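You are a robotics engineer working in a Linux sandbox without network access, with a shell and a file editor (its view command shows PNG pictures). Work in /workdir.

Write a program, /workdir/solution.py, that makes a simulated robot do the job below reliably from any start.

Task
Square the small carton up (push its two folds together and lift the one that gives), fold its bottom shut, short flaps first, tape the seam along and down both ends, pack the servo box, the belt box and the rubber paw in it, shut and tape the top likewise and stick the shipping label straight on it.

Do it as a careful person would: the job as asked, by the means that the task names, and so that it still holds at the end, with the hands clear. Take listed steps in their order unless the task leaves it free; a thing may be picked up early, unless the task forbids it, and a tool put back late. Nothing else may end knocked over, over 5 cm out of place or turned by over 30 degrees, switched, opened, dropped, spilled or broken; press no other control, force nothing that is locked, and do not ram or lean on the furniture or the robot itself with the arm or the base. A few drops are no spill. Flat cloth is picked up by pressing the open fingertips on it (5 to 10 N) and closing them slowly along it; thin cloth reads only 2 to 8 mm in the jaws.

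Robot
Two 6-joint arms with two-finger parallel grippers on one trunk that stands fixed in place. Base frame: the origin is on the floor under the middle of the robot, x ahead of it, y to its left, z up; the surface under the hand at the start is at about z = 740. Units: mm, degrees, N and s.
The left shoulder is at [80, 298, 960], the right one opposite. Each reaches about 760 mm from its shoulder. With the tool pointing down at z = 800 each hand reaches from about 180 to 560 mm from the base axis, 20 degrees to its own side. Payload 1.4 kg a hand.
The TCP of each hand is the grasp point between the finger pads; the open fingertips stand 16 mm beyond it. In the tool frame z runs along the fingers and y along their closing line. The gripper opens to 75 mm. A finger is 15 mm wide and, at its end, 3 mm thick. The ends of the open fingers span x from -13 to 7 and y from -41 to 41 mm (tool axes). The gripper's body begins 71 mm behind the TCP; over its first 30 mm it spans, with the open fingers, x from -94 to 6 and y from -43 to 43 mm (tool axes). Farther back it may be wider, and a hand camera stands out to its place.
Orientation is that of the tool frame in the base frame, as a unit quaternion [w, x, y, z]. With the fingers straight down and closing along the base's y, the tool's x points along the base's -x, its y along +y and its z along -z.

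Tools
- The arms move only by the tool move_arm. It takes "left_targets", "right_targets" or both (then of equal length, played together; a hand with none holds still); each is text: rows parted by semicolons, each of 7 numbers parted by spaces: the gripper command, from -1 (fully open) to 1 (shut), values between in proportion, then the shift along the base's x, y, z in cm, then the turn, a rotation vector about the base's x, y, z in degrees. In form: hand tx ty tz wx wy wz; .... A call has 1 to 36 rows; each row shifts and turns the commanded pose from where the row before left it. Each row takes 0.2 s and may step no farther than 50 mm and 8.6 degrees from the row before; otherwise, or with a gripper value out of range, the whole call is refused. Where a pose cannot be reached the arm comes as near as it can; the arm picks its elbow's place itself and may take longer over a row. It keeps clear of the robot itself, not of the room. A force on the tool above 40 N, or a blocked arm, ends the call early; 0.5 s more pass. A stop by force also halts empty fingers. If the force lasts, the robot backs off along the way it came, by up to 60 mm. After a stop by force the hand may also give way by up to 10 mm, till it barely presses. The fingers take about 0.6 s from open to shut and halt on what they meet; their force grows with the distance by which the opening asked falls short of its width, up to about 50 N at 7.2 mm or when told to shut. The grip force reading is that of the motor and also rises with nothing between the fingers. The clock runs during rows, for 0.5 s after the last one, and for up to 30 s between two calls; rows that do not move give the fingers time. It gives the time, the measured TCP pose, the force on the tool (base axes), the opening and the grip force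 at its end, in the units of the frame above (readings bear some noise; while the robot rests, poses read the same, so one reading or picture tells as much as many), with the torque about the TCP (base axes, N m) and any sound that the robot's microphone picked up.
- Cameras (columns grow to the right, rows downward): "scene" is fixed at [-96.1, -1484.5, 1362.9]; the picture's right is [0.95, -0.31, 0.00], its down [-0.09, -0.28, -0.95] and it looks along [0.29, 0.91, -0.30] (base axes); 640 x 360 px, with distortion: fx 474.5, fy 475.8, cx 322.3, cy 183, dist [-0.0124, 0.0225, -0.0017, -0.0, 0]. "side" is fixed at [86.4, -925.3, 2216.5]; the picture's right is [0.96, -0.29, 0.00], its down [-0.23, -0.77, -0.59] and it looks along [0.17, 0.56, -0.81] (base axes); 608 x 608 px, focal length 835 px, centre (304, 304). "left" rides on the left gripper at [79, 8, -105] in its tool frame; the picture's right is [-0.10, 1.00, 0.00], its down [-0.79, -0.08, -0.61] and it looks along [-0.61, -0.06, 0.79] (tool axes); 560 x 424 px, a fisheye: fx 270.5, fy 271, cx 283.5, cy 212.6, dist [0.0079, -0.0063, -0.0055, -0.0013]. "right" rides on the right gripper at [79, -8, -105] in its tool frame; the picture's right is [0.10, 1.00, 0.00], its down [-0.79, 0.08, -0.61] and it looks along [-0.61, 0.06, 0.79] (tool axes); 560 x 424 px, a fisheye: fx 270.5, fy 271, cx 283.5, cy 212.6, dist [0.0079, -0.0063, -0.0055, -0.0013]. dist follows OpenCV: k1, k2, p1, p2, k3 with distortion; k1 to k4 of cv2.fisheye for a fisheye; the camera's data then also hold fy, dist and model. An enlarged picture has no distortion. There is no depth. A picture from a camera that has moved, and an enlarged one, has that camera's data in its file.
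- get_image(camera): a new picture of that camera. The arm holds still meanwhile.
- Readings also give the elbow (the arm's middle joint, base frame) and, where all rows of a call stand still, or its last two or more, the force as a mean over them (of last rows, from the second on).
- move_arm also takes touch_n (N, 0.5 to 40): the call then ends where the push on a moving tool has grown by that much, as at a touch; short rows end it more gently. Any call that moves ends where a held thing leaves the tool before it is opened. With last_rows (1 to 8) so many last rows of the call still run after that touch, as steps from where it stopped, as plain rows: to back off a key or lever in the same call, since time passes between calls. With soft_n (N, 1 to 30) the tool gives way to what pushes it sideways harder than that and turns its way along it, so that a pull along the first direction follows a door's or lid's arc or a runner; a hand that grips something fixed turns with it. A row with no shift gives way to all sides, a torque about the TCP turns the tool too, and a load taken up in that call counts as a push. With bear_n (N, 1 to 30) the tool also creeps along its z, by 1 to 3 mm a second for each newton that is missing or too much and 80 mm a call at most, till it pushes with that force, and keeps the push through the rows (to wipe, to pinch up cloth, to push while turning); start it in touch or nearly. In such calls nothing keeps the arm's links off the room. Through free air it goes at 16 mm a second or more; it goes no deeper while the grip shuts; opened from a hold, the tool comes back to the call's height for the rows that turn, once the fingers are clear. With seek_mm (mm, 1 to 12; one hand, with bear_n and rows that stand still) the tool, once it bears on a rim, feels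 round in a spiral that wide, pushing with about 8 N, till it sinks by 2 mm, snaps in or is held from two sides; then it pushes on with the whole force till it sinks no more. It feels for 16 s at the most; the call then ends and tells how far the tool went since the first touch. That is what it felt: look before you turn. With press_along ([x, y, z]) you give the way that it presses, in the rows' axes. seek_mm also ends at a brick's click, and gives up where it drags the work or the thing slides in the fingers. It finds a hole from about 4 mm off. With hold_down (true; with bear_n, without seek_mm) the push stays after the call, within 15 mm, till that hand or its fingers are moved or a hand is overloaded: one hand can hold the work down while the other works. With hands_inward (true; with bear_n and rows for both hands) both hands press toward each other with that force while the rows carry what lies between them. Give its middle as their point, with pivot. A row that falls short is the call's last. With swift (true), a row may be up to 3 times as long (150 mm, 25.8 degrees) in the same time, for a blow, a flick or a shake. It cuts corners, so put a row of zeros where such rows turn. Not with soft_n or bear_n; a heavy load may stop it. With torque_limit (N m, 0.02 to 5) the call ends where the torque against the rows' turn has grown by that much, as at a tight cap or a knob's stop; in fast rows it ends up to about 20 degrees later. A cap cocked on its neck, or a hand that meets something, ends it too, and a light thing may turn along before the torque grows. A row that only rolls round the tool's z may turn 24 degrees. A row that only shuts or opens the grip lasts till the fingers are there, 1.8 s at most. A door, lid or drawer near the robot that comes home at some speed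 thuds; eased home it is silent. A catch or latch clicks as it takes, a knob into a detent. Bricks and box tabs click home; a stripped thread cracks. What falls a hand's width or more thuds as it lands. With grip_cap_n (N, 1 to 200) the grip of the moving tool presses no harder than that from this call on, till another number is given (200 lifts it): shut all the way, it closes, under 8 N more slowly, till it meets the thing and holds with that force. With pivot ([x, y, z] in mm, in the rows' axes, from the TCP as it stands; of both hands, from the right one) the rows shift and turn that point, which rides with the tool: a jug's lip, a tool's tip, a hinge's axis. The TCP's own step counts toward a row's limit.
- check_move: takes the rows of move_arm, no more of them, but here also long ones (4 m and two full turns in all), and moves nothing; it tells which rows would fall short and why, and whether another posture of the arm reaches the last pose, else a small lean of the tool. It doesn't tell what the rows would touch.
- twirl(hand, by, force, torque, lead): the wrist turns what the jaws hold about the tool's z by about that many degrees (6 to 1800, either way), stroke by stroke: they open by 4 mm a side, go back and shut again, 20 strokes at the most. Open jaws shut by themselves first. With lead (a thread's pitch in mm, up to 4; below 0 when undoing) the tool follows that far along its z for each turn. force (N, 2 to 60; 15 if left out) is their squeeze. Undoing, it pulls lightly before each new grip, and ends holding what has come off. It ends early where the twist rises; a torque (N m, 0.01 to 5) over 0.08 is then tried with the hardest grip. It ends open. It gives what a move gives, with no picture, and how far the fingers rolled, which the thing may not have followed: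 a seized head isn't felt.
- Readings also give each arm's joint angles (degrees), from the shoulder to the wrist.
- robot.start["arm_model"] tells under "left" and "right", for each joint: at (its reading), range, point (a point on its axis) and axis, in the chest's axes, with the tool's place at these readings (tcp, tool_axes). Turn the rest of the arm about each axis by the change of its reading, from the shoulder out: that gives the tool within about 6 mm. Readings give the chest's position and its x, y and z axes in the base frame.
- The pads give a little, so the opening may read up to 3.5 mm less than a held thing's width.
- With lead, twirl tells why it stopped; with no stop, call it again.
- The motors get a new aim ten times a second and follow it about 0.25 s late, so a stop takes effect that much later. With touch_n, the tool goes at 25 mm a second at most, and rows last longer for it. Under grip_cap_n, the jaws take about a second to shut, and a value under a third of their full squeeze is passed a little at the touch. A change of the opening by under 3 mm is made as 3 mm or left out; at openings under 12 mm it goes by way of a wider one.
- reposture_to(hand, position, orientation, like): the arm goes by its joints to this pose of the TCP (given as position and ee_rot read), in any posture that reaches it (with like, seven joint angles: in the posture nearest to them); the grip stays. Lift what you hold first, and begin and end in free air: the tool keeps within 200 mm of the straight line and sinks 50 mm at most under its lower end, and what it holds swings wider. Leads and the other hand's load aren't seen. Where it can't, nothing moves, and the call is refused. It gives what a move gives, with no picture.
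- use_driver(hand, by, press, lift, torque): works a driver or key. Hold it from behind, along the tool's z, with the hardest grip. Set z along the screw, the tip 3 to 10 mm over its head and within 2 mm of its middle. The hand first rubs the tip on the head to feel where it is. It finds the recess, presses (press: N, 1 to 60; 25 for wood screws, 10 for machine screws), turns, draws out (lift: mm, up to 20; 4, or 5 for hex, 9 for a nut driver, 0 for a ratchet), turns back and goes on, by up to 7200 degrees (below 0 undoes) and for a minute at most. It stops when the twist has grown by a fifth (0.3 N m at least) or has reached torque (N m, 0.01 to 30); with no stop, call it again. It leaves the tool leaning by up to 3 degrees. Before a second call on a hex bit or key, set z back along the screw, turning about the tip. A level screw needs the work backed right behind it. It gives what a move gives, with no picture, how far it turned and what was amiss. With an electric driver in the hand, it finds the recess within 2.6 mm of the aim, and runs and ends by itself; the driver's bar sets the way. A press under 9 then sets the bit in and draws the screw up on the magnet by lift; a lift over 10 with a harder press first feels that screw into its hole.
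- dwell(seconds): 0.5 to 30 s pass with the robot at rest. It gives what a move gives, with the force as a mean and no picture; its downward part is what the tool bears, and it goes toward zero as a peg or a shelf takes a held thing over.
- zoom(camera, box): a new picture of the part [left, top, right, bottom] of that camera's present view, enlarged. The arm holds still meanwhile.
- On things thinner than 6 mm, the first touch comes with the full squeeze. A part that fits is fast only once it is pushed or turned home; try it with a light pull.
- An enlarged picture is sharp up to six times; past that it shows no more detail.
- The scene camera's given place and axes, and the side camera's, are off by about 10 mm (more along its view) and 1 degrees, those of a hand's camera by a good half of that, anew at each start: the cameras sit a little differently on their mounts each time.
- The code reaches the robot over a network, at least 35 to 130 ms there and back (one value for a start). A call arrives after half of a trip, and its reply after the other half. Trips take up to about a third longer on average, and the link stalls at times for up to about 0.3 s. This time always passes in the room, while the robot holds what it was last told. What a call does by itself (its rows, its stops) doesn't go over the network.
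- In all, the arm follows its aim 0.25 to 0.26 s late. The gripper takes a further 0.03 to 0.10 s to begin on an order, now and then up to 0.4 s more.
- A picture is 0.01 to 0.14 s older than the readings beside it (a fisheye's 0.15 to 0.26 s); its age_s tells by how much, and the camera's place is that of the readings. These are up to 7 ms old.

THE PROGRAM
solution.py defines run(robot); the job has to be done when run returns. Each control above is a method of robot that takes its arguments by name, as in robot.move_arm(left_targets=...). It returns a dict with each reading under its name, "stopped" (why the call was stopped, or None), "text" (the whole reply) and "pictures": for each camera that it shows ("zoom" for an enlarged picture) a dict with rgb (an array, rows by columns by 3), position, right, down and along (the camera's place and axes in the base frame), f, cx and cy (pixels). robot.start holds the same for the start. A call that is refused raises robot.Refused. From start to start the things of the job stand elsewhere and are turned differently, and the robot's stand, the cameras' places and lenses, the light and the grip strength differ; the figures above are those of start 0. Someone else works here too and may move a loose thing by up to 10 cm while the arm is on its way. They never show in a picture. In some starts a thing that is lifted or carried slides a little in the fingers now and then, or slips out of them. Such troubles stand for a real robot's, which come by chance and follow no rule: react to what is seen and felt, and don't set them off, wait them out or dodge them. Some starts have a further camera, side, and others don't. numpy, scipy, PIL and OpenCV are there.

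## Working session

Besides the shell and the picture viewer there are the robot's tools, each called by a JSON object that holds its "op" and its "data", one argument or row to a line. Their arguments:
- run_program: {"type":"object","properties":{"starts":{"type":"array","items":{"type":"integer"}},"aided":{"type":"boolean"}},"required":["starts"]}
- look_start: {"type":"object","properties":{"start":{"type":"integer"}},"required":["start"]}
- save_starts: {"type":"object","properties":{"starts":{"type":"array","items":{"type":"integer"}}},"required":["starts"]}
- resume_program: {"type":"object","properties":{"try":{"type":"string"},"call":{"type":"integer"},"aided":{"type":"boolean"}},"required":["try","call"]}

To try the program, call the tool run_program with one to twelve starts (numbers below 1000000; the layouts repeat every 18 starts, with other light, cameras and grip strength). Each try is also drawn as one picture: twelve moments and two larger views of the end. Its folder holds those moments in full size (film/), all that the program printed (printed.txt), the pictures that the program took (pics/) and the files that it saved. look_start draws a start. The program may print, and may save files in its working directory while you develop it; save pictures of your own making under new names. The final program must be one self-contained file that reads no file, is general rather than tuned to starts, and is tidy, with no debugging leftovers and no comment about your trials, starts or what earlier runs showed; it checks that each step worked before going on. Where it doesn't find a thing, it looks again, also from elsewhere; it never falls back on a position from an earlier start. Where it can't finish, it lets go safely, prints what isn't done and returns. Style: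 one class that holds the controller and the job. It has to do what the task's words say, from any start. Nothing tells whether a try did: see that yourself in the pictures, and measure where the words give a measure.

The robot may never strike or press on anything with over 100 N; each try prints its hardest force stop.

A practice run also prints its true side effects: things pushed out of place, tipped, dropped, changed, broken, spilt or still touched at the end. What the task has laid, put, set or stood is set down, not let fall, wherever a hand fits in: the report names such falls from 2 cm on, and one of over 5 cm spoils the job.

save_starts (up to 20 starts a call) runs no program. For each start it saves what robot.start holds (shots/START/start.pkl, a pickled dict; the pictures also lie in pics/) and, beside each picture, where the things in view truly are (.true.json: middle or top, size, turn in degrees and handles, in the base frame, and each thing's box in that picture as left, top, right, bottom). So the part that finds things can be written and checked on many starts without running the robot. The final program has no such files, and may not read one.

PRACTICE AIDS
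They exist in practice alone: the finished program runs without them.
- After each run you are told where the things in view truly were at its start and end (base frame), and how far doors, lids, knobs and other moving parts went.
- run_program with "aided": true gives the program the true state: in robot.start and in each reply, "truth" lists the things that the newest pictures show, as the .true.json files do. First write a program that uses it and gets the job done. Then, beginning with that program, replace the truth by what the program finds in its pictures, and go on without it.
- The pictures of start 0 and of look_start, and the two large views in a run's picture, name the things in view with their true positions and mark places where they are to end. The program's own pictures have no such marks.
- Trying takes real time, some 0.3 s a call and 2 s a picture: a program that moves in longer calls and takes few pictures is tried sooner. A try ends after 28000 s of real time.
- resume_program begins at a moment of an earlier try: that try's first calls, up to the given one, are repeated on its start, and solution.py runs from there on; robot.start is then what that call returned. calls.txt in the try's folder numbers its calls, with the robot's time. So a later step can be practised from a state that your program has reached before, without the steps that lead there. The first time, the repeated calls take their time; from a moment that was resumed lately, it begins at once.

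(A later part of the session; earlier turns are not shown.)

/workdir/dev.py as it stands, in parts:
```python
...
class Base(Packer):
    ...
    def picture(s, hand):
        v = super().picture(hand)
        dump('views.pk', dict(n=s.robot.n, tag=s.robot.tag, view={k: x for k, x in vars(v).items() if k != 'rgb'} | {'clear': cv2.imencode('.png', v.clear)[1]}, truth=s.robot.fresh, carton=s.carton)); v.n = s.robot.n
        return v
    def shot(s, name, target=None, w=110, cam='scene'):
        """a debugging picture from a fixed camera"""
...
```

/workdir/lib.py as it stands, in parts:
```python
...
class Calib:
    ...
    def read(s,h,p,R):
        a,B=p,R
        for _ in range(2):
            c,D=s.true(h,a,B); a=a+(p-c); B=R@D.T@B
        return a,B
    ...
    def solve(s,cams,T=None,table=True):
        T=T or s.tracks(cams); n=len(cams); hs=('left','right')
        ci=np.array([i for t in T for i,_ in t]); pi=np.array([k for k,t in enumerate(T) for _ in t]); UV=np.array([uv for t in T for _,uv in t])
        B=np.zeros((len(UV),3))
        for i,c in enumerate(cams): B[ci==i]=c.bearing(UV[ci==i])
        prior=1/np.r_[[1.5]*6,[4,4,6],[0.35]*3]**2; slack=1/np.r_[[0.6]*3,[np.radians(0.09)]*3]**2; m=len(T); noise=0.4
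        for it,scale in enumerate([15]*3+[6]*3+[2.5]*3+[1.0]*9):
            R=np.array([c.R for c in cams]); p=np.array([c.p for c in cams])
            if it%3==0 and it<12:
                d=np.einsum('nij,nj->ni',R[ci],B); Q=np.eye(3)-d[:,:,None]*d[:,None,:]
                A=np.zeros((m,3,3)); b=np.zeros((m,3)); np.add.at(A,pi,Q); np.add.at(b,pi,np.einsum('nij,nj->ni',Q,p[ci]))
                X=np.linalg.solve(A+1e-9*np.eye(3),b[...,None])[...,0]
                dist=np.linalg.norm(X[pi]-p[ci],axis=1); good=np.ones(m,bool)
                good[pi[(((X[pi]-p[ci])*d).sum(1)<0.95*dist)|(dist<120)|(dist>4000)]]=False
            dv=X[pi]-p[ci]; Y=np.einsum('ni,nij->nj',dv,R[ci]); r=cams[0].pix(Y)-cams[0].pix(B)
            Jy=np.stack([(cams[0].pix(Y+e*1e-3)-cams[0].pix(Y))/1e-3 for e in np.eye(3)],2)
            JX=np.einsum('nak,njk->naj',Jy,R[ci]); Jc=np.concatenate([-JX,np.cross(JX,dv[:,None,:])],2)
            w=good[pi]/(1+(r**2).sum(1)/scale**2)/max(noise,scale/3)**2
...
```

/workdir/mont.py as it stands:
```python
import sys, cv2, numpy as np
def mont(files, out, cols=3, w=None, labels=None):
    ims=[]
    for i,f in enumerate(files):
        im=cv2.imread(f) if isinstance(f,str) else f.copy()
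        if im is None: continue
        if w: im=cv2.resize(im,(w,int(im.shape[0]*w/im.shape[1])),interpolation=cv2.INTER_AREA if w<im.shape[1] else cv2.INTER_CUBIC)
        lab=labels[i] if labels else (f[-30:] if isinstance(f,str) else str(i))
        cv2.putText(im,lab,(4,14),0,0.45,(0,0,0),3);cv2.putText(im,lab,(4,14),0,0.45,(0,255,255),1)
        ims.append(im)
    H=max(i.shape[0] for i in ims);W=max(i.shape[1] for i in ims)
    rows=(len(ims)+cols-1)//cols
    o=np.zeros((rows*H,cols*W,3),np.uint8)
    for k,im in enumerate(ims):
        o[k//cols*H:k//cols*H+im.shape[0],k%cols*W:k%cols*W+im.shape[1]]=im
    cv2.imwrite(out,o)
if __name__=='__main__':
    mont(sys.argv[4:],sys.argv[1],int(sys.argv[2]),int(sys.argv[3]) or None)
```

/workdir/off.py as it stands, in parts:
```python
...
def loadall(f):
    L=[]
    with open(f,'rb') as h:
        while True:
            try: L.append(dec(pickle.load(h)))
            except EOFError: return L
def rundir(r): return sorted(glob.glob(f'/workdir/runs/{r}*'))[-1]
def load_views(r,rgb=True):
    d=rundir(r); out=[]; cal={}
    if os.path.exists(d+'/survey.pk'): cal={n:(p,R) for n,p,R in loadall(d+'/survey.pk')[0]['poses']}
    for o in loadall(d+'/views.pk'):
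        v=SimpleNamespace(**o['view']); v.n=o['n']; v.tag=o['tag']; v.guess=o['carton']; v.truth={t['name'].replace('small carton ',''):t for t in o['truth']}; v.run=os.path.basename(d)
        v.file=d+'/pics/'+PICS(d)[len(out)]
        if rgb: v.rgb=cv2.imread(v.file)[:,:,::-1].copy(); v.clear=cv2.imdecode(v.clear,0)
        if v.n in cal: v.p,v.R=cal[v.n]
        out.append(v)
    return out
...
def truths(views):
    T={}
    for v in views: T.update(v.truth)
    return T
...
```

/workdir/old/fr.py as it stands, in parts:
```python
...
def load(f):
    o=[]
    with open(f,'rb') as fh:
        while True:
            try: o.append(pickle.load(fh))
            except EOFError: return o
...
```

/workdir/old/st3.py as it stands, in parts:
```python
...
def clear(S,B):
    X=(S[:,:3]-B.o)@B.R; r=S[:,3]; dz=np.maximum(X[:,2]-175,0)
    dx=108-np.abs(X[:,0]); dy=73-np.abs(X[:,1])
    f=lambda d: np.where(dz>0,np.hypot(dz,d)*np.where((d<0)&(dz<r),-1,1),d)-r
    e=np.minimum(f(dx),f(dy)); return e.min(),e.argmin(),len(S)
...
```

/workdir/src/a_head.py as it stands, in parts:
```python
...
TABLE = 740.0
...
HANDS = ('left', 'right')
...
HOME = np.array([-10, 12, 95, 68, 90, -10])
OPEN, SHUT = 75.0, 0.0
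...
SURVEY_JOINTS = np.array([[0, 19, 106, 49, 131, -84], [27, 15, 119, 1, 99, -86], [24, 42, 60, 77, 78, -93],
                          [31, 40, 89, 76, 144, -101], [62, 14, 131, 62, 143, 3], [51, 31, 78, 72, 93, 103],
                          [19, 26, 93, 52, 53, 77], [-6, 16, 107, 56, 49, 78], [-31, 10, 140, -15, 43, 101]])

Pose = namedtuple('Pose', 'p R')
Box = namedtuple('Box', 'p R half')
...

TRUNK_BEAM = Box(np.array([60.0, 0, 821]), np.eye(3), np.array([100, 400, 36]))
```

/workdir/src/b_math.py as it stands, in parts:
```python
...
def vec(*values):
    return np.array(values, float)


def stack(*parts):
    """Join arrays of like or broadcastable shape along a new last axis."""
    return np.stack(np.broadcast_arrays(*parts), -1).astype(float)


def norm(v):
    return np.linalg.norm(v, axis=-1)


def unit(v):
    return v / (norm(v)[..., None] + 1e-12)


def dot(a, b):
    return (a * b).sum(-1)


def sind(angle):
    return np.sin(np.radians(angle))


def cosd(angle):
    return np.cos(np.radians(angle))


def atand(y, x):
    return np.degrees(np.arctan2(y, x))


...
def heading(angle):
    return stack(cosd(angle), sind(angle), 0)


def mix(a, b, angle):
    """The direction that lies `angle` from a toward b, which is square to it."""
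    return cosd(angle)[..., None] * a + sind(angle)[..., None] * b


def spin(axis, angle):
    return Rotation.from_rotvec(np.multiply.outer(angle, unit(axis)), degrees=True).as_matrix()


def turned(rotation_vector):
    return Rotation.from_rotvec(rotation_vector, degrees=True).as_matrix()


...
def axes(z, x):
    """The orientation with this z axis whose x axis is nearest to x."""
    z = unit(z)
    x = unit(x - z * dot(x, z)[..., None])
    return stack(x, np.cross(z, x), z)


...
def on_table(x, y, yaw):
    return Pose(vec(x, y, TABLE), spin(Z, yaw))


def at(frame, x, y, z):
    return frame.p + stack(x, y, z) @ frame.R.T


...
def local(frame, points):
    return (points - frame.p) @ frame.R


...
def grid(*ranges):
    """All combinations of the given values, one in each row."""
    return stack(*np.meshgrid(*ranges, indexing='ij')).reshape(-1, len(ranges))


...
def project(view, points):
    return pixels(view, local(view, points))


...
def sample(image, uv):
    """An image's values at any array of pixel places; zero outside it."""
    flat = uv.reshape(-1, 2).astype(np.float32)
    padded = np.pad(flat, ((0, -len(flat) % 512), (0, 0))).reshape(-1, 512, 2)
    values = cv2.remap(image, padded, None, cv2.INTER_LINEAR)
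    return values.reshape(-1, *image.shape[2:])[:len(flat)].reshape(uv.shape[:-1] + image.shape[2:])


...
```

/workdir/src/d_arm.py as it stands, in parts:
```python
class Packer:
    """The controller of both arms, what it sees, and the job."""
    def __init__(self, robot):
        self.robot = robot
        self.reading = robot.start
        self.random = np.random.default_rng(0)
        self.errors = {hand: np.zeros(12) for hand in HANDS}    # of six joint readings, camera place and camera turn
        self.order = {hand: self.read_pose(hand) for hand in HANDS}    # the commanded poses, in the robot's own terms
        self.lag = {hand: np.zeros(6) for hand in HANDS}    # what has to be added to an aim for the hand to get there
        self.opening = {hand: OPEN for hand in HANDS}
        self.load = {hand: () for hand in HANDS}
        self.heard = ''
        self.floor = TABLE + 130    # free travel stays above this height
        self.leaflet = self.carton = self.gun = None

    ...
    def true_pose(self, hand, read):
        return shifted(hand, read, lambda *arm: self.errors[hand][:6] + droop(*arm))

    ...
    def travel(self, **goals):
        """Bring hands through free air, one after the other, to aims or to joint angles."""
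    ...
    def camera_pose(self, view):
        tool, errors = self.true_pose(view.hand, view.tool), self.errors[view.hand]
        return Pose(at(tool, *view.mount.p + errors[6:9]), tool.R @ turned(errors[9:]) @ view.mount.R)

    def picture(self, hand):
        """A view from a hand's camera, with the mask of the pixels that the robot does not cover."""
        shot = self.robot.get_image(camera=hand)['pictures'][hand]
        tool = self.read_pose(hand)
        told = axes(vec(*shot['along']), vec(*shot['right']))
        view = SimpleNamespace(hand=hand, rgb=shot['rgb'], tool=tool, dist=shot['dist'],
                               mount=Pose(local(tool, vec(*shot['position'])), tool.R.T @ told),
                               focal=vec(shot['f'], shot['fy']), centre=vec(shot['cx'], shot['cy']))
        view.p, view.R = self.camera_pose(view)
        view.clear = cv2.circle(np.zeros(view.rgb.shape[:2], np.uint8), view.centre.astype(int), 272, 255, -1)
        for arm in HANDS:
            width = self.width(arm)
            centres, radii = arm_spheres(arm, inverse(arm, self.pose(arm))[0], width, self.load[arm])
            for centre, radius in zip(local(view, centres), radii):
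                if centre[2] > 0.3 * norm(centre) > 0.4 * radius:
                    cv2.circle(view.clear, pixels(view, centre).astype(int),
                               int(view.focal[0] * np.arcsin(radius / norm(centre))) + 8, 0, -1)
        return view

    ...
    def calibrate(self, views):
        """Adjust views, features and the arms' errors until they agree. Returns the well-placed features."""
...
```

```bash
cd /workdir
python3 - <<'E'
s=open('src/a_head.py').read()
s=s.replace("""Pose = namedtuple('Pose', 'p R')""","""# The carton: inner size, the heights of its walls (the short ones are lower), and its flaps
LENGTH, WIDTH, CARD, FLAP = 220.0, 150.0, 3.5, 76.0
HINGES = np.array([44.0, 44, 48, 48])    # from the middle of the walls at -x, +x, -y and +y

# The tape gun as it lies on its side, with x from its handle to its roller
HUB = np.array([37.0, 11, 29])
HANDLE = np.array([-90.0, -15, 29])
ROLLER = np.array([143.0, -45, 29])

Pose = namedtuple('Pose', 'p R')""")
s=s.replace("""TRUNK_BEAM =""","""# The carton's middle and heading, the angle between its walls, the fold of the flaps at the end that is worked on,
# whether it lies on a long wall, and whether its other end is shut.
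Carton = namedtuple('Carton', 'x y yaw wall flaps lying shut')
# A thing's parts for many guesses at once: their middles, their half axes as columns, and which of them are round.
Solids = namedtuple('Solids', 'centres halves round')

TRUNK_BEAM =""")
open('src/a_head.py','w').write(s)
s=open('src/d_arm.py').read()
s=s.replace("""        tool, errors = self.true_pose(view.hand, view.tool), self.errors[view.hand]
        return Pose(at(tool, *view.mount.p + errors[6:9]), tool.R @ turned(errors[9:]) @ view.mount.R)
""","""        tool, errors, mount = self.true_pose(view.hand, view.tool), self.errors[view.hand], self.mount[view.hand]
        return Pose(at(tool, *mount.p + errors[6:9]), tool.R @ turned(errors[9:]) @ mount.R)
""")
s=s.replace("""        told = axes(vec(*shot['along']), vec(*shot['right']))
        view = SimpleNamespace(hand=hand, rgb=shot['rgb'], tool=tool, dist=shot['dist'],
                               mount=Pose(local(tool, vec(*shot['position'])), tool.R.T @ told),
""","""        self.mount.setdefault(hand, Pose(local(tool, shot['position']), tool.R.T @ axes(shot['along'], shot['right'])))
        view = SimpleNamespace(hand=hand, rgb=shot['rgb'], tint=tint_of(shot['rgb']), tool=tool, dist=shot['dist'],
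""")
s=s.replace("""        self.order = {hand""","""        self.mount = {}    # each hand camera's pose on its tool, as told
        self.wood = {}    # the table's tint in each hand camera
        self.order = {hand""")
open('src/d_arm.py','w').write(s)
s=open('dev.py').read()
s=s.replace("if k != 'rgb'} |","if k not in ('rgb', 'tint')} |")
open('dev.py','w').write(s)
s=open('off.py').read()
s=s.replace("v.clear=cv2.imdecode(v.clear,0)","v.clear=cv2.imdecode(v.clear,0); v.tint=tint_of(v.rgb)")
open('off.py','w').write(s)
E
cat > src/c_shapes.py <<'E'

# ------------------------------------------------------------------------------------------ shapes in pictures

def tint_of(rgb):
    """Log brightness, log red over green and log green over blue: the last two hardly change in shadow."""
    red, green, blue = np.moveaxis(np.log(cv2.GaussianBlur(rgb.astype(np.float32), (0, 0), 0.9) + 10), -1, 0)
    return stack((red + green + blue) / 3, red - green, green - blue).astype(np.float32)


def ramp(value, low, high):
    """From -1 at `low` to 1 at `high`, and no farther."""
    return np.clip(2 * (value - low) / (high - low) - 1, -1, 1)


def looks_card(tint):
    """These tests tell from -1 to 1 how well a tint, less the table's own, fits a material."""
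    return np.minimum(ramp(tint[..., 1] + tint[..., 2], -0.05, 0.15), ramp(tint[..., 1] - tint[..., 2], 0.4, 0.2))


def looks_red(tint):
    return ramp(tint[..., 1] - tint[..., 2], 0.3, 0.7)


def edge_maps(view):
    """For eight directions across an edge, how clear such an edge is at each pixel, from 0 to 1."""
    du, dv = (cv2.Sobel(view.tint * np.float32([1, 3, 3]), -1, *order) for order in ((1, 0), (0, 1)))
    uu, uv, vv = dot(du, du), dot(du, dv), dot(dv, dv)
    total = uu + vv + 1e-9
    peak = cv2.dilate(total, np.ones((3, 3))) + 5 * np.median(total[view.clear > 0])
    strength = np.where(view.clear > 0, total / peak, 0)
    return [(strength * ((uu * cosd(a) ** 2 + uv * sind(2 * a) + vv * sind(a) ** 2) / total) ** 3).astype(np.float32)
            for a in np.arange(8) * 22.5]


def outline(solids):
    """Samples along the edges of one set of solids: their part, and their place and direction in its half axes."""
    samples = []
    for part, (halves, is_round) in enumerate(zip(solids.halves, solids.round)):
        size = 2 * norm(halves.T)
        if is_round:
            angles = np.linspace(0, 360, int(size[0] / 3), endpoint=False)
            samples += [(part, heading(angle) + Z, heading(angle + 90)) for angle in angles]
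            continue
        for axis in np.flatnonzero(size > 8):
            count = int(size[axis] / 14) + 2
            samples += [(part, np.roll(place, axis), np.eye(3)[axis])
                        for place in grid((2 * np.arange(count) + 1) / count - 1, (-1, 1), (-1, 1))]
    return tuple(map(np.array, zip(*samples)))


def spots(solids, parts, places):
    return solids.centres[..., parts, :] + np.einsum('...nij,nj->...ni', solids.halves[..., parts, :, :], places)


def unhidden(solids, points, eye):
    """Which points none of the solids hides from the eye."""
    into = np.linalg.inv(solids.halves * np.where(solids.round[:, None], (0.8, 0.8, 1), 1)[:, None])
    start = np.einsum('bij,nbj->nbi', into, (points + 0.5 * unit(eye - points))[:, None] - solids.centres)
    along = np.einsum('bij,nj->nbi', into, eye - points) + 1e-9
    ends = np.sort([(-0.999 - start) / along, (0.999 - start) / along], axis=0)
    return ~(np.maximum(ends[0].max(-1), 0) < ends[1].min(-1)).any(-1)


def edge_score(views, maps, shape, about, only=None):
    """A function that tells for guesses near `about` how well the shape's edges lie on edges in the views."""
    solids = shape(about)
    parts, places, directions = outline(solids)
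    points = spots(solids, parts, places)
    onward = points + unit(np.einsum('nij,nj->ni', solids.halves[parts], directions))
    shown = []
    for view, image in zip(views, maps):
        uv = project(view, points)
        seen = unhidden(solids, points, view.p) & (sample(view.clear, uv) > 0)
        if only is not None:
            seen &= np.isin(parts, only)
        du, dv = (project(view, onward) - uv)[seen].T
        rows = np.round(atand(du, -dv) / 22.5) % 8 * len(view.clear)
        shown.append((view, image, seen, stack(0, rows)))

    def score(guesses):
        everywhere = spots(shape(guesses), parts, places)
        total = sum(sample(image, np.clip(project(view, everywhere[..., seen, :]), 0, np.flip(view.clear.shape) - 1)
                           + shift).sum(-1) for view, image, seen, shift in shown if seen.any())
        return (total + np.zeros(guesses.shape[:-1])) / max(10, sum(seen.sum() for _, _, seen, _ in shown))
    return score


def colour_score(views, images, shape, about):
    """A function that tells for guesses how well the shape's parts lie on its colour in the views."""
    halves = shape(about).halves
    inner = np.array([[0.7, 0.7, 0.7], [-0.7, -0.7, 0.7], [0.7, -0.7, -0.7], [-0.7, 0.7, -0.7], [0, 0, 0]])
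    parts, places = np.repeat(np.arange(len(halves)), len(inner)), np.tile(inner, (len(halves), 1))

    def score(guesses):
        points = spots(shape(guesses), parts, places)
        return np.mean([sample(image, project(view, points)).mean(-1) for view, image in zip(views, images)], 0)
    return score


def placed(solids, origin, R):
    centres, halves, is_round = solids
    return Solids(origin[..., None, :] + centres @ np.swapaxes(R, -1, -2), R[..., None, :, :] @ halves, np.array(is_round))


def blocks(*parts):
    """Upright solids from rows of middle, size and roundness."""
    return Solids(np.array([part[0] for part in parts], float), np.array([np.diag(part[1]) / 2 for part in parts]),
                  np.array([part[2] for part in parts]))


def standing(solids, level=TABLE):
    """The shape of a rigid thing that stands on a level, as a function of x, y and yaw."""
    return lambda guess: placed(solids, stack(guess[..., 0], guess[..., 1], level), spin(Z, guess[..., 2]))


GUN = blocks((HANDLE, (126, 22, 34), False), (HUB, (73, 73, 52), True), (HUB, (106, 106, 48), True),
             (ROLLER, (24, 24, 50), True))


def carton_shape(carton):
    """The carton's walls, working flaps and other flaps as a function of x, y, yaw, wall angle and four folds."""
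    def shape(guess):
        wall, folds = guess[..., 3], guess[..., 4:]
        across = heading(wall)
        along = X + 0 * across
        runs = np.stack([across, across, along, along], -2)
        outward = np.stack([heading(wall + 90), heading(wall - 90), 0 * along - Y, 0 * along + Y], -2)
        middles = np.stack([-LENGTH * along, LENGTH * along, -WIDTH * across, WIDTH * across], -2) / 2 + CARD / 2 * outward
        spans = vec(WIDTH, WIDTH, LENGTH, LENGTH)[:, None] / 2
        centres, halves = [middles], [stack(runs * spans, outward * CARD / 2, HINGES[:, None] * Z)]
        for end, angles in ((Z, folds), (-Z, 0 * folds + 90 * carton.shut)):
            centres.append(middles + HINGES[:, None] * end + FLAP / 2 * mix(end, -outward, angles))
            halves.append(stack(runs * (spans - 3), CARD / 2 * mix(outward, end, angles), FLAP / 2 * mix(end, -outward, angles)))
        height = CARD + WIDTH / 2 * sind(wall) if carton.lying else middle_height(carton)
        return placed((np.concatenate(centres, -2), np.concatenate(halves, -3), [False] * 12),
                      stack(guess[..., 0], guess[..., 1], TABLE + height), spin(Z, guess[..., 2]) @ spin(X, 90 * carton.lying))
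    return shape


def middle_height(carton):
    """How high the middle of the standing carton's walls is above the table."""
    return HINGES[-1] + (CARD / 2 if carton.shut else FLAP)


def carton_numbers(carton):
    return np.r_[carton[:4], carton.flaps].astype(float)


def carton_frame(carton):
    return on_table(carton.x, carton.y, carton.yaw)


def carton_box(carton):
    frame, solids = carton_frame(carton), carton_shape(carton)(carton_numbers(carton))
    corners = local(frame, solids.centres[:, None] + grid(*[(-1, 1)] * 3) @ solids.halves.transpose(0, 2, 1)).reshape(-1, 3)
    return Box(at(frame, *(corners.min(0) + corners.max(0)) / 2), frame.R, np.ptp(corners, axis=0) / 2)

E
cat > src/e_see.py <<'E'
    def climb(self, score, guess, spread, rounds, first=100):
        """Search around a guess for the numbers with the best score, narrowing in on the best of each round."""
        scatter = np.diag(np.square(spread))
        for size in [first] + [100] * (rounds - 1):
            tries = self.random.multivariate_normal(guess, scatter, size, check_valid='ignore')
            best = tries[np.argsort(-score(tries))[:12]]
            if size > 100:
                guess, scatter = best[0], scatter * (30 / size) ** (2 / 3)
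                continue
            scatter = 0.55 * scatter + 0.45 * (best - guess).T @ (best - guess) / len(best)
            guess = best.mean(0)
        return guess

    def colours(self, views, test):
        return [cv2.GaussianBlur(np.where(view.clear > 0, test(view.tint - self.wood[view.hand]), 0).astype(np.float32),
                                 (0, 0), 2) for view in views]

    def rough_fit(self, views, shape, test, guess, spread):
        """Where a shape lies on its colour, and how well from -1 to 1."""
        score = colour_score(views, self.colours(views, test), shape, guess)
        found = self.climb(score, guess, spread, 12, first=3000)
        return found, score(found[None])[0]

    def fine_fit(self, views, shape, guess, spread):
        """Where, near a guess, a shape's edges lie on the views' edges, and how well from 0 to 1."""
        found, spread = guess, np.array(spread, float)
        for view in views:
            view.edges = getattr(view, 'edges', None) or edge_maps(view)
        for blur, share in ((4, 1), (2, 0.4), (1, 0.15)):
            maps = [np.vstack([cv2.GaussianBlur(edges, (0, 0), blur) for edges in view.edges]) for view in views]
            score = edge_score(views, maps, shape, found)
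            found = self.climb(lambda tries: np.log(score(tries) + 1e-6)
                               - 0.003 * np.square((tries - guess) / (spread + 1e-6)).sum(-1), found, share * spread, 8)
        return found, score(found[None])[0]

    def survey(self):
        self.opening = {hand: SHUT for hand in HANDS}
        self.travel(left=HOME, right=HOME)
        views = []
        for hand in HANDS:
            for q in SURVEY_JOINTS:
                self.travel(**{hand: q})
                views.append(self.picture(hand))
            self.travel(**{hand: HOME})
        self.points = self.calibrate(views)
        self.views = views

    def map_table(self, views):
        """Learn the table's tint in each camera, and return the table top as all views agree on it."""
        cells = stack(MAP_X[:, None], MAP_Y, TABLE)
        layers = []
        for hand in HANDS:
            seen = []
            for view in (view for view in views if view.hand == hand):
                uv = project(view, cells)
                steep = (sample(view.clear, uv) == 255) & (unit(view.p - cells)[..., 2] > 0.4)
                seen.append(np.ma.array(sample(view.tint, uv), mask=np.repeat(~steep[..., None], 3, -1)))
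            tints = np.ma.median(np.ma.array(seen), 0)[:, :, 1:].compressed().reshape(-1, 2)
            warm = tints[tints.sum(1) > np.percentile(tints.sum(1), 40)]
            self.wood[hand] = np.r_[0, np.median(warm, 0)]
            for _ in range(8):
                self.wood[hand][1:] = tints[norm(tints - self.wood[hand][1:]) < 0.05].mean(0)
            layers += [layer - self.wood[hand] for layer in seen]
        return np.ma.median(np.ma.array(layers), 0).filled(-1)

E
sed -i 's/^# The carton: inner size/MAP_X, MAP_Y = np.arange(150, 800, 5.0), np.arange(-780, 500, 5.0)\n\n# The carton: inner size/' src/a_head.py
cat >> off.py <<'E'
def draw(v,solids,im=None,c=(0,255,0),k=2):
    if im is None: im=cv2.resize(v.rgb[:,:,::-1],None,fx=k,fy=k,interpolation=cv2.INTER_CUBIC)
    parts,places,_=outline(solids); P=spots(solids,parts,places); P=P[unhidden(solids,P,v.p)]
    for u in project(v,P): cv2.circle(im,tuple(np.round((u+0.5)*k-0.5).astype(int).tolist()),1,c,-1)
    return im
def crop(v,im,solids,k=2,m=40):
    u=project(v,solids.centres)*k; c=(u.min(0)+u.max(0))/2; w=np.ptp(u,axis=0).max()/2+m*k
    return cv2.getRectSubPix(im,(int(2*w),int(2*w)),(float(c[0]),float(c[1])))
def blank():
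    P=Packer.__new__(Packer); P.random=np.random.default_rng(0); P.wood={}; return P
E
cat > /tmp/t.py <<'E'
exec(open('/workdir/off.py').read())
np.set_printoptions(precision=2)
V=load_views('057'); T=truths(V); P=blank(); t=time.time(); top=P.map_table(V); print(P.wood,time.time()-t)
C=Carton(450,-100,-90,2,np.zeros(4),True,False); sh=carton_shape(C)
g,s=P.rough_fit(V,sh,looks_card,carton_numbers(C),vec(80,120,60,0,0,0,0,0)); print(g,s,time.time()-t)
W=[v for v in V if v.n in (14,16,35,37)]; out=[]
for k in (0,180):
    f,s=P.fine_fit(W,sh,g+k*np.eye(8)[2],vec(8,8,3,0,0,0,0,0)); print(f,s,time.time()-t)
    out+=[crop(v,draw(v,sh(f)),sh(f)) for v in W]
sh=standing(GUN); g,s=P.rough_fit(V[9:],standing(Solids(*[x[:2] for x in GUN])),looks_red,vec(450,-450,0),vec(80,120,90)); print(g,s,time.time()-t)
W=[v for v in V if v.n in (23,29,31)]; f,s=P.fine_fit(W,sh,g,vec(8,8,5)); print(f,s,time.time()-t)
out+=[crop(v,draw(v,sh(f)),sh(f)) for v in W]; out.append(cv2.cvtColor((np.max(V[6].edges,0)*255).astype(np.uint8),cv2.COLOR_GRAY2BGR)[:424,:424])
mont(out,'/workdir/v/a.png',4,440)
E
python3 /tmp/t.py
```

```text
{'left': array([0.  , 0.19, 0.25], dtype=float32), 'right': array([0.  , 0.16, 0.24], dtype=float32)} 0.4033968448638916
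[427.93 -81.15   2.78   2.     0.     0.     0.     0.  ] 0.45391 0.9986729621887207
[432.56 -82.11   3.14   2.     0.     0.     0.     0.  ] 0.1562634266874598 2.0660362243652344
[433.49 -83.08 182.82   2.     0.     0.     0.     0.  ] 0.22668555521095213 2.871227264404297
[ 475.54 -446.65   -0.72] 0.07092011 3.0763463973999023
[ 473.55 -436.98    2.23] 0.33555095980626454 3.475616455078125
```

View /workdir/v/a.png

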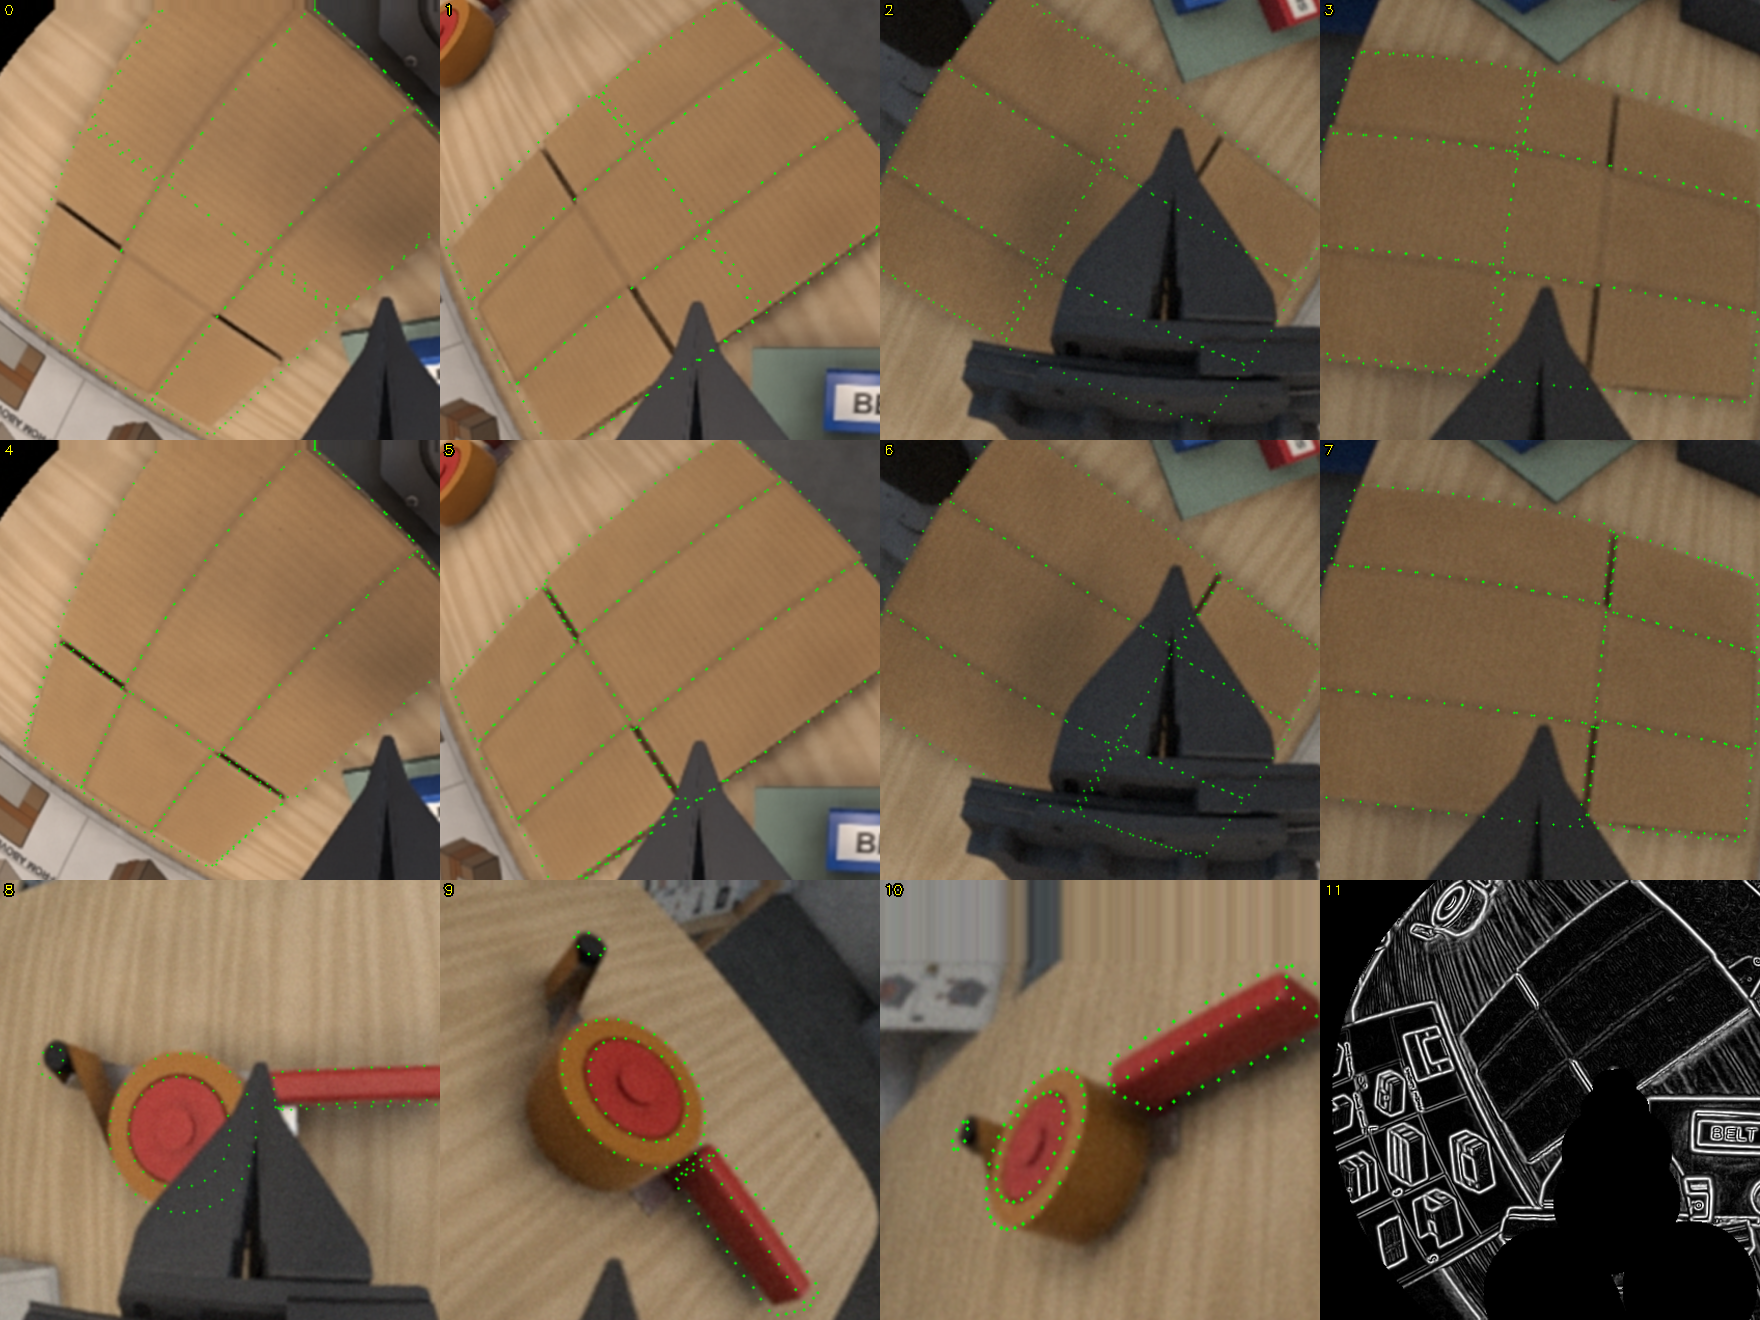

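```bash
cd /workdir; cut -c1-150 runs/021_start0/printed.txt; cut -c1-150 runs/020_start0/printed.txt | head -20; cut -c1-200 runs/056_start0/printed.txt | head -24; python3 - <<'E'
import cv2,pickle,numpy as np
exec(open('/workdir/off.py').read())
V=load_views('057'); S=loadall(rundir('057')+'/survey.pk')[0]
o=pickle.load(open('runs/055_start0/a0.pkl','rb'))['pic']; im=cv2.resize(o['rgb'][100:260,150:330,::-1],None,fx=4,fy=4,interpolation=cv2.INTER_CUBIC)
f=cv2.imread('runs/056_start0/film.png'); print(f.shape); f=f[f.shape[0]*3//5:]; f=cv2.resize(f,None,fx=640/f.shape[0],fy=640/f.shape[0])[:,:1100]
cv2.imwrite('v/a.png',np.hstack([im,f]))
E
```

```text
a0 walls L/R/B 105.2 105.2 74.8 | b LRFB 0.4 1.4 -5.3 -5.2 | t LRFB ? -0.0 0.7 0.0 | [432.0, -69.0, 753.0] -85.0 2 call 2
     [  63.7 -111.5  159.1] [ 0.8  0.7 -4.5]
a1 walls L/R/B 105.2 105.2 74.8 | b LRFB 0.4 1.4 -5.3 -5.2 | t LRFB ? -0.0 0.7 0.0 | [432.0, -69.0, 753.0] -85.0 2 call 4
     [  63.9 -111.1  159.4] [ 1.2 -0.1 -4.2]
b125 walls L/R/B 48.4 48.4 131.6 | b LRFB 0.4 1.4 -0.0 -0.6 | t LRFB 0.0 -0.0 0.6 0.1 | [433.0, -69.0, 742.0] -85.0 0 call 7
     [ 31.3 -39.1 118.3] [0.9 0.1 1.8]
c125 walls L/R/B 47.8 47.8 132.2 | b LRFB 0.4 1.4 -0.0 -0.6 | t LRFB 0.0 -0.0 0.6 0.1 | [433.0, -69.0, 742.0] -85.0 0 call 10
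     [ 91.1 -48.8 161.2] [ 0.5 -0.9 -1.4]
b140 walls L/R/B 135.0 135.0 45.0 | b LRFB 0.4 1.4 -0.0 -0.6 | t LRFB 0.0 -0.0 0.6 0.1 | [433.0, -69.0, 742.0] -85.0 0 call 13
     [ 10.6 -39.7  99.8] [ 4.1 -2.4  5.4]
c140 walls L/R/B 81.5 81.5 98.5 | b LRFB 0.3 1.3 -0.3 -0.6 | t LRFB 0.0 -0.0 0.6 0.1 | [433.0, -69.0, 742.0] -85.0 0 call 16
     [ 58.7 -46.4 160.9] [-1.4  0.7 -1.7]
b155 walls L/R/B 135.1 135.1 45.0 | b LRFB 0.3 1.3 0.1 -0.6 | t LRFB 0.0 -0.0 0.6 0.1 | [434.0, -68.0, 742.0] -85.0 0 call 19
     [  8.2 -40.3  98.1] [11.9 -3.6 20.9]
c155 walls L/R/B 89.9 89.9 90.1 | b LRFB 0.3 1.3 -0.1 -0.6 | t LRFB 0.0 -0.0 0.6 0.1 | [434.0, -68.0, 742.0] -85.0 0 call 22
     [ 23.8 -45.1 162.7] [ 0.5  0.4 -1. ]
d walls L/R/B 88.1 88.1 91.9 | b LRFB 0.3 1.3 -0.1 -0.6 | t LRFB 0.0 -0.0 0.6 0.1 | [434.0, -68.0, 742.0] -85.0 0 call 24
     [ 23.8 -44.2 164.5] [-0.1  0.4 -1.1]
a0 walls L/R/B 9.9 9.9 170.1 | b LRFB 0.4 0.8 -0.1 -0.1 | t LRFB 0.0 -0.0 0.0 0.0 | [432.0, -70.0, 742.0] -86.0 0 call 16
   tips [   9.6 -113.2   -0.1] [ 249.  -102.6   23. ] F [ 0.5 -1.4  6.1] [ 3.7  1.1 -2.7]
a2 walls L/R/B 36.0 36.0 144.0 | b LRFB 0.4 3.1 -2.5 -0.9 | t LRFB 0.0 -0.0 0.5 0.0 | [433.0, -69.0, 743.0] -85.0 1 call 18
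   tips [   9.3 -112.5   -0.3] [223.  -98.5  89.4] F [-0.3 -1.1  7.6] [ 2.5  0.1 -2.3]
a3 walls L/R/B 12.6 12.6 167.4 | b LRFB 0.4 1.5 -0.5 -1.1 | t LRFB 0.0 -0.0 0.5 0.0 | [433.0, -69.0, 742.0] -85.0 0 call 20
   tips [   9.3 -112.4   -0.3] [250.5 -97.8  30.2] F [ 0.9 -0.3  8. ] [-0.1  0.2  0.2]
a4 walls L/R/B 85.7 85.7 94.3 | b LRFB 0.4 4.7 -0.0 -1.1 | t LRFB 0.0 -0.0 0.7 0.0 | [433.0, -69.0, 742.0] -85.0 0 call 22
   tips [   9.3 -112.3   -0.4] [114.3 -95.  145.2] F [-0.6 -1.2  8.5] [ 0.9 -0.1  0.1]
a5 walls L/R/B 38.3 38.3 141.8 | b LRFB 0.4 1.0 -0.2 -1.1 | t LRFB 0.0 -0.0 0.7 0.0 | [433.0, -69.0, 742.0] -85.0 0 call 24
   tips [   9.3 -112.3   -0.4] [221.7 -94.4  98.1] F [-0.   0.7  7.3] [-0.7 -2.   1.5]
a6 walls L/R/B 110.7 110.7 69.3 | b LRFB 0.4 1.4 0.7 1.4 | t LRFB 0.0 -0.0 0.7 0.0 | [433.0, -69.0, 742.0] -85.0 1 call 26
   tips [   9.2 -112.3   -0.5] [ 47.3 -93.7 138.8] F [-0.4 -1.6  9.9] [3.4 2.1 4. ]
a7 walls L/R/B 68.6 68.6 111.4 | b LRFB 0.4 -0.1 -0.1 0.0 | t LRFB 0.0 -0.0 0.7 0.0 | [433.0, -69.0, 742.0] -85.0 0 call 28
   tips [   9.2 -112.2   -0.5] [156.7 -96.2 139.2] F [-1.9 -2.3  8.1] [-0.7 -2.2 -1.2]
a8 walls L/R/B 68.4 68.4 111.6 | b LRFB 0.4 -0.1 -0.1 -0.0 | t LRFB 0.0 -0.0 0.7 0.0 | [433.0, -69.0, 742.0] -85.0 0 call 30
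   tips [   9.2 -112.1   -0.5] [157.5 -96.2 139.6] F [ 0.2 -1.5  8.6] [ 0.  -2.7 -0.9]
[-0.9 -0.   0.4] [ 0.5 -0.8]
c0 [ 20.6 -32.8 147. ] -149.0 42 [851.0, 923.0] None [-0.2, 0.1, 0.6]
c4 [ 14.5 -31.3 134. ] -149.0 40 [839.0, 909.0] None [-0.5, -1.1, 1.3]
c12 [ 10.3 -32.2 128. ] -149.0 32 [839.0, 897.0] None [-0.7, 0.4, 1.2]
c22 [  7.6 -32.8 119. ] -149.0 21 [839.0, 880.0] None [0.7, -0.8, 2.7]
   new {'name': 'servo box', 'centre': [433.0, -55.0, 762.0], 'size': [62.0, 44.0, 32.0], 'yaw': -60.0, 'tilt': 5, 'foot_top_z': [743.0, 780.0]}
c30 [  6.2 -33.1 113. ] -149.0 13 [839.0, 866.0] None [0.9, 0.4, 0.5]
c36 [  5.3 -32.6 108. ] -149.0 2 [839.0, 856.0] None [0.2, -1.1, 1.4]
d0 [  5.3 -32.6 108. ] -149.0 2 [839.0, 856.0] None [0.7, -0.7, 1.9]
d1 [  4.  -32.9 105. ] -149.0 2 [839.0, 851.0] None [-0.1, -0.7, 1.4]
d2 [  4.  -32.9 101. ] -149.0 2 [839.0, 843.0] None [-0.4, -1.9, -2.4]
d3 [  4.  -32.9 101. ] -149.0 2 [839.0, 843.0] None [-0.5, -1.3, -2.2]
[-41.6 -30.3 101.2] None
[ 39.9 -42.2 100. ] None
[ 42.2 -29.2  99.4] None
[-40.7  -4.9 100.1] None
[-45.2 -42.3 100.8] None
[ 41.9 -67.4 100.6] None
   new {'name': 'teal t-shirt', 'centre': [589.0, 429.0, 772.0], 'corners': [[485.0, 431.0, 751.0], [639.0, 315.0, 752.0], [699.0, 410.0, 746.0], [516.0, 526.0, 744.0]], 'top_z': 848.0, 'own_corners':
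e0 [ 28.2 -60.1 100. ] -146.0 0 [839.0, 841.0] None [-1.6, 0.6, -1.0]
 walls L/R/B 87.4 87.4 92.6 | b LRFB ? ? ? ? | t LRFB 93.8 98.2 90.3 90.3 | [484.0, -14.0, 790.0] -56.0 90 call 40
(1000, 1280, 3)
```

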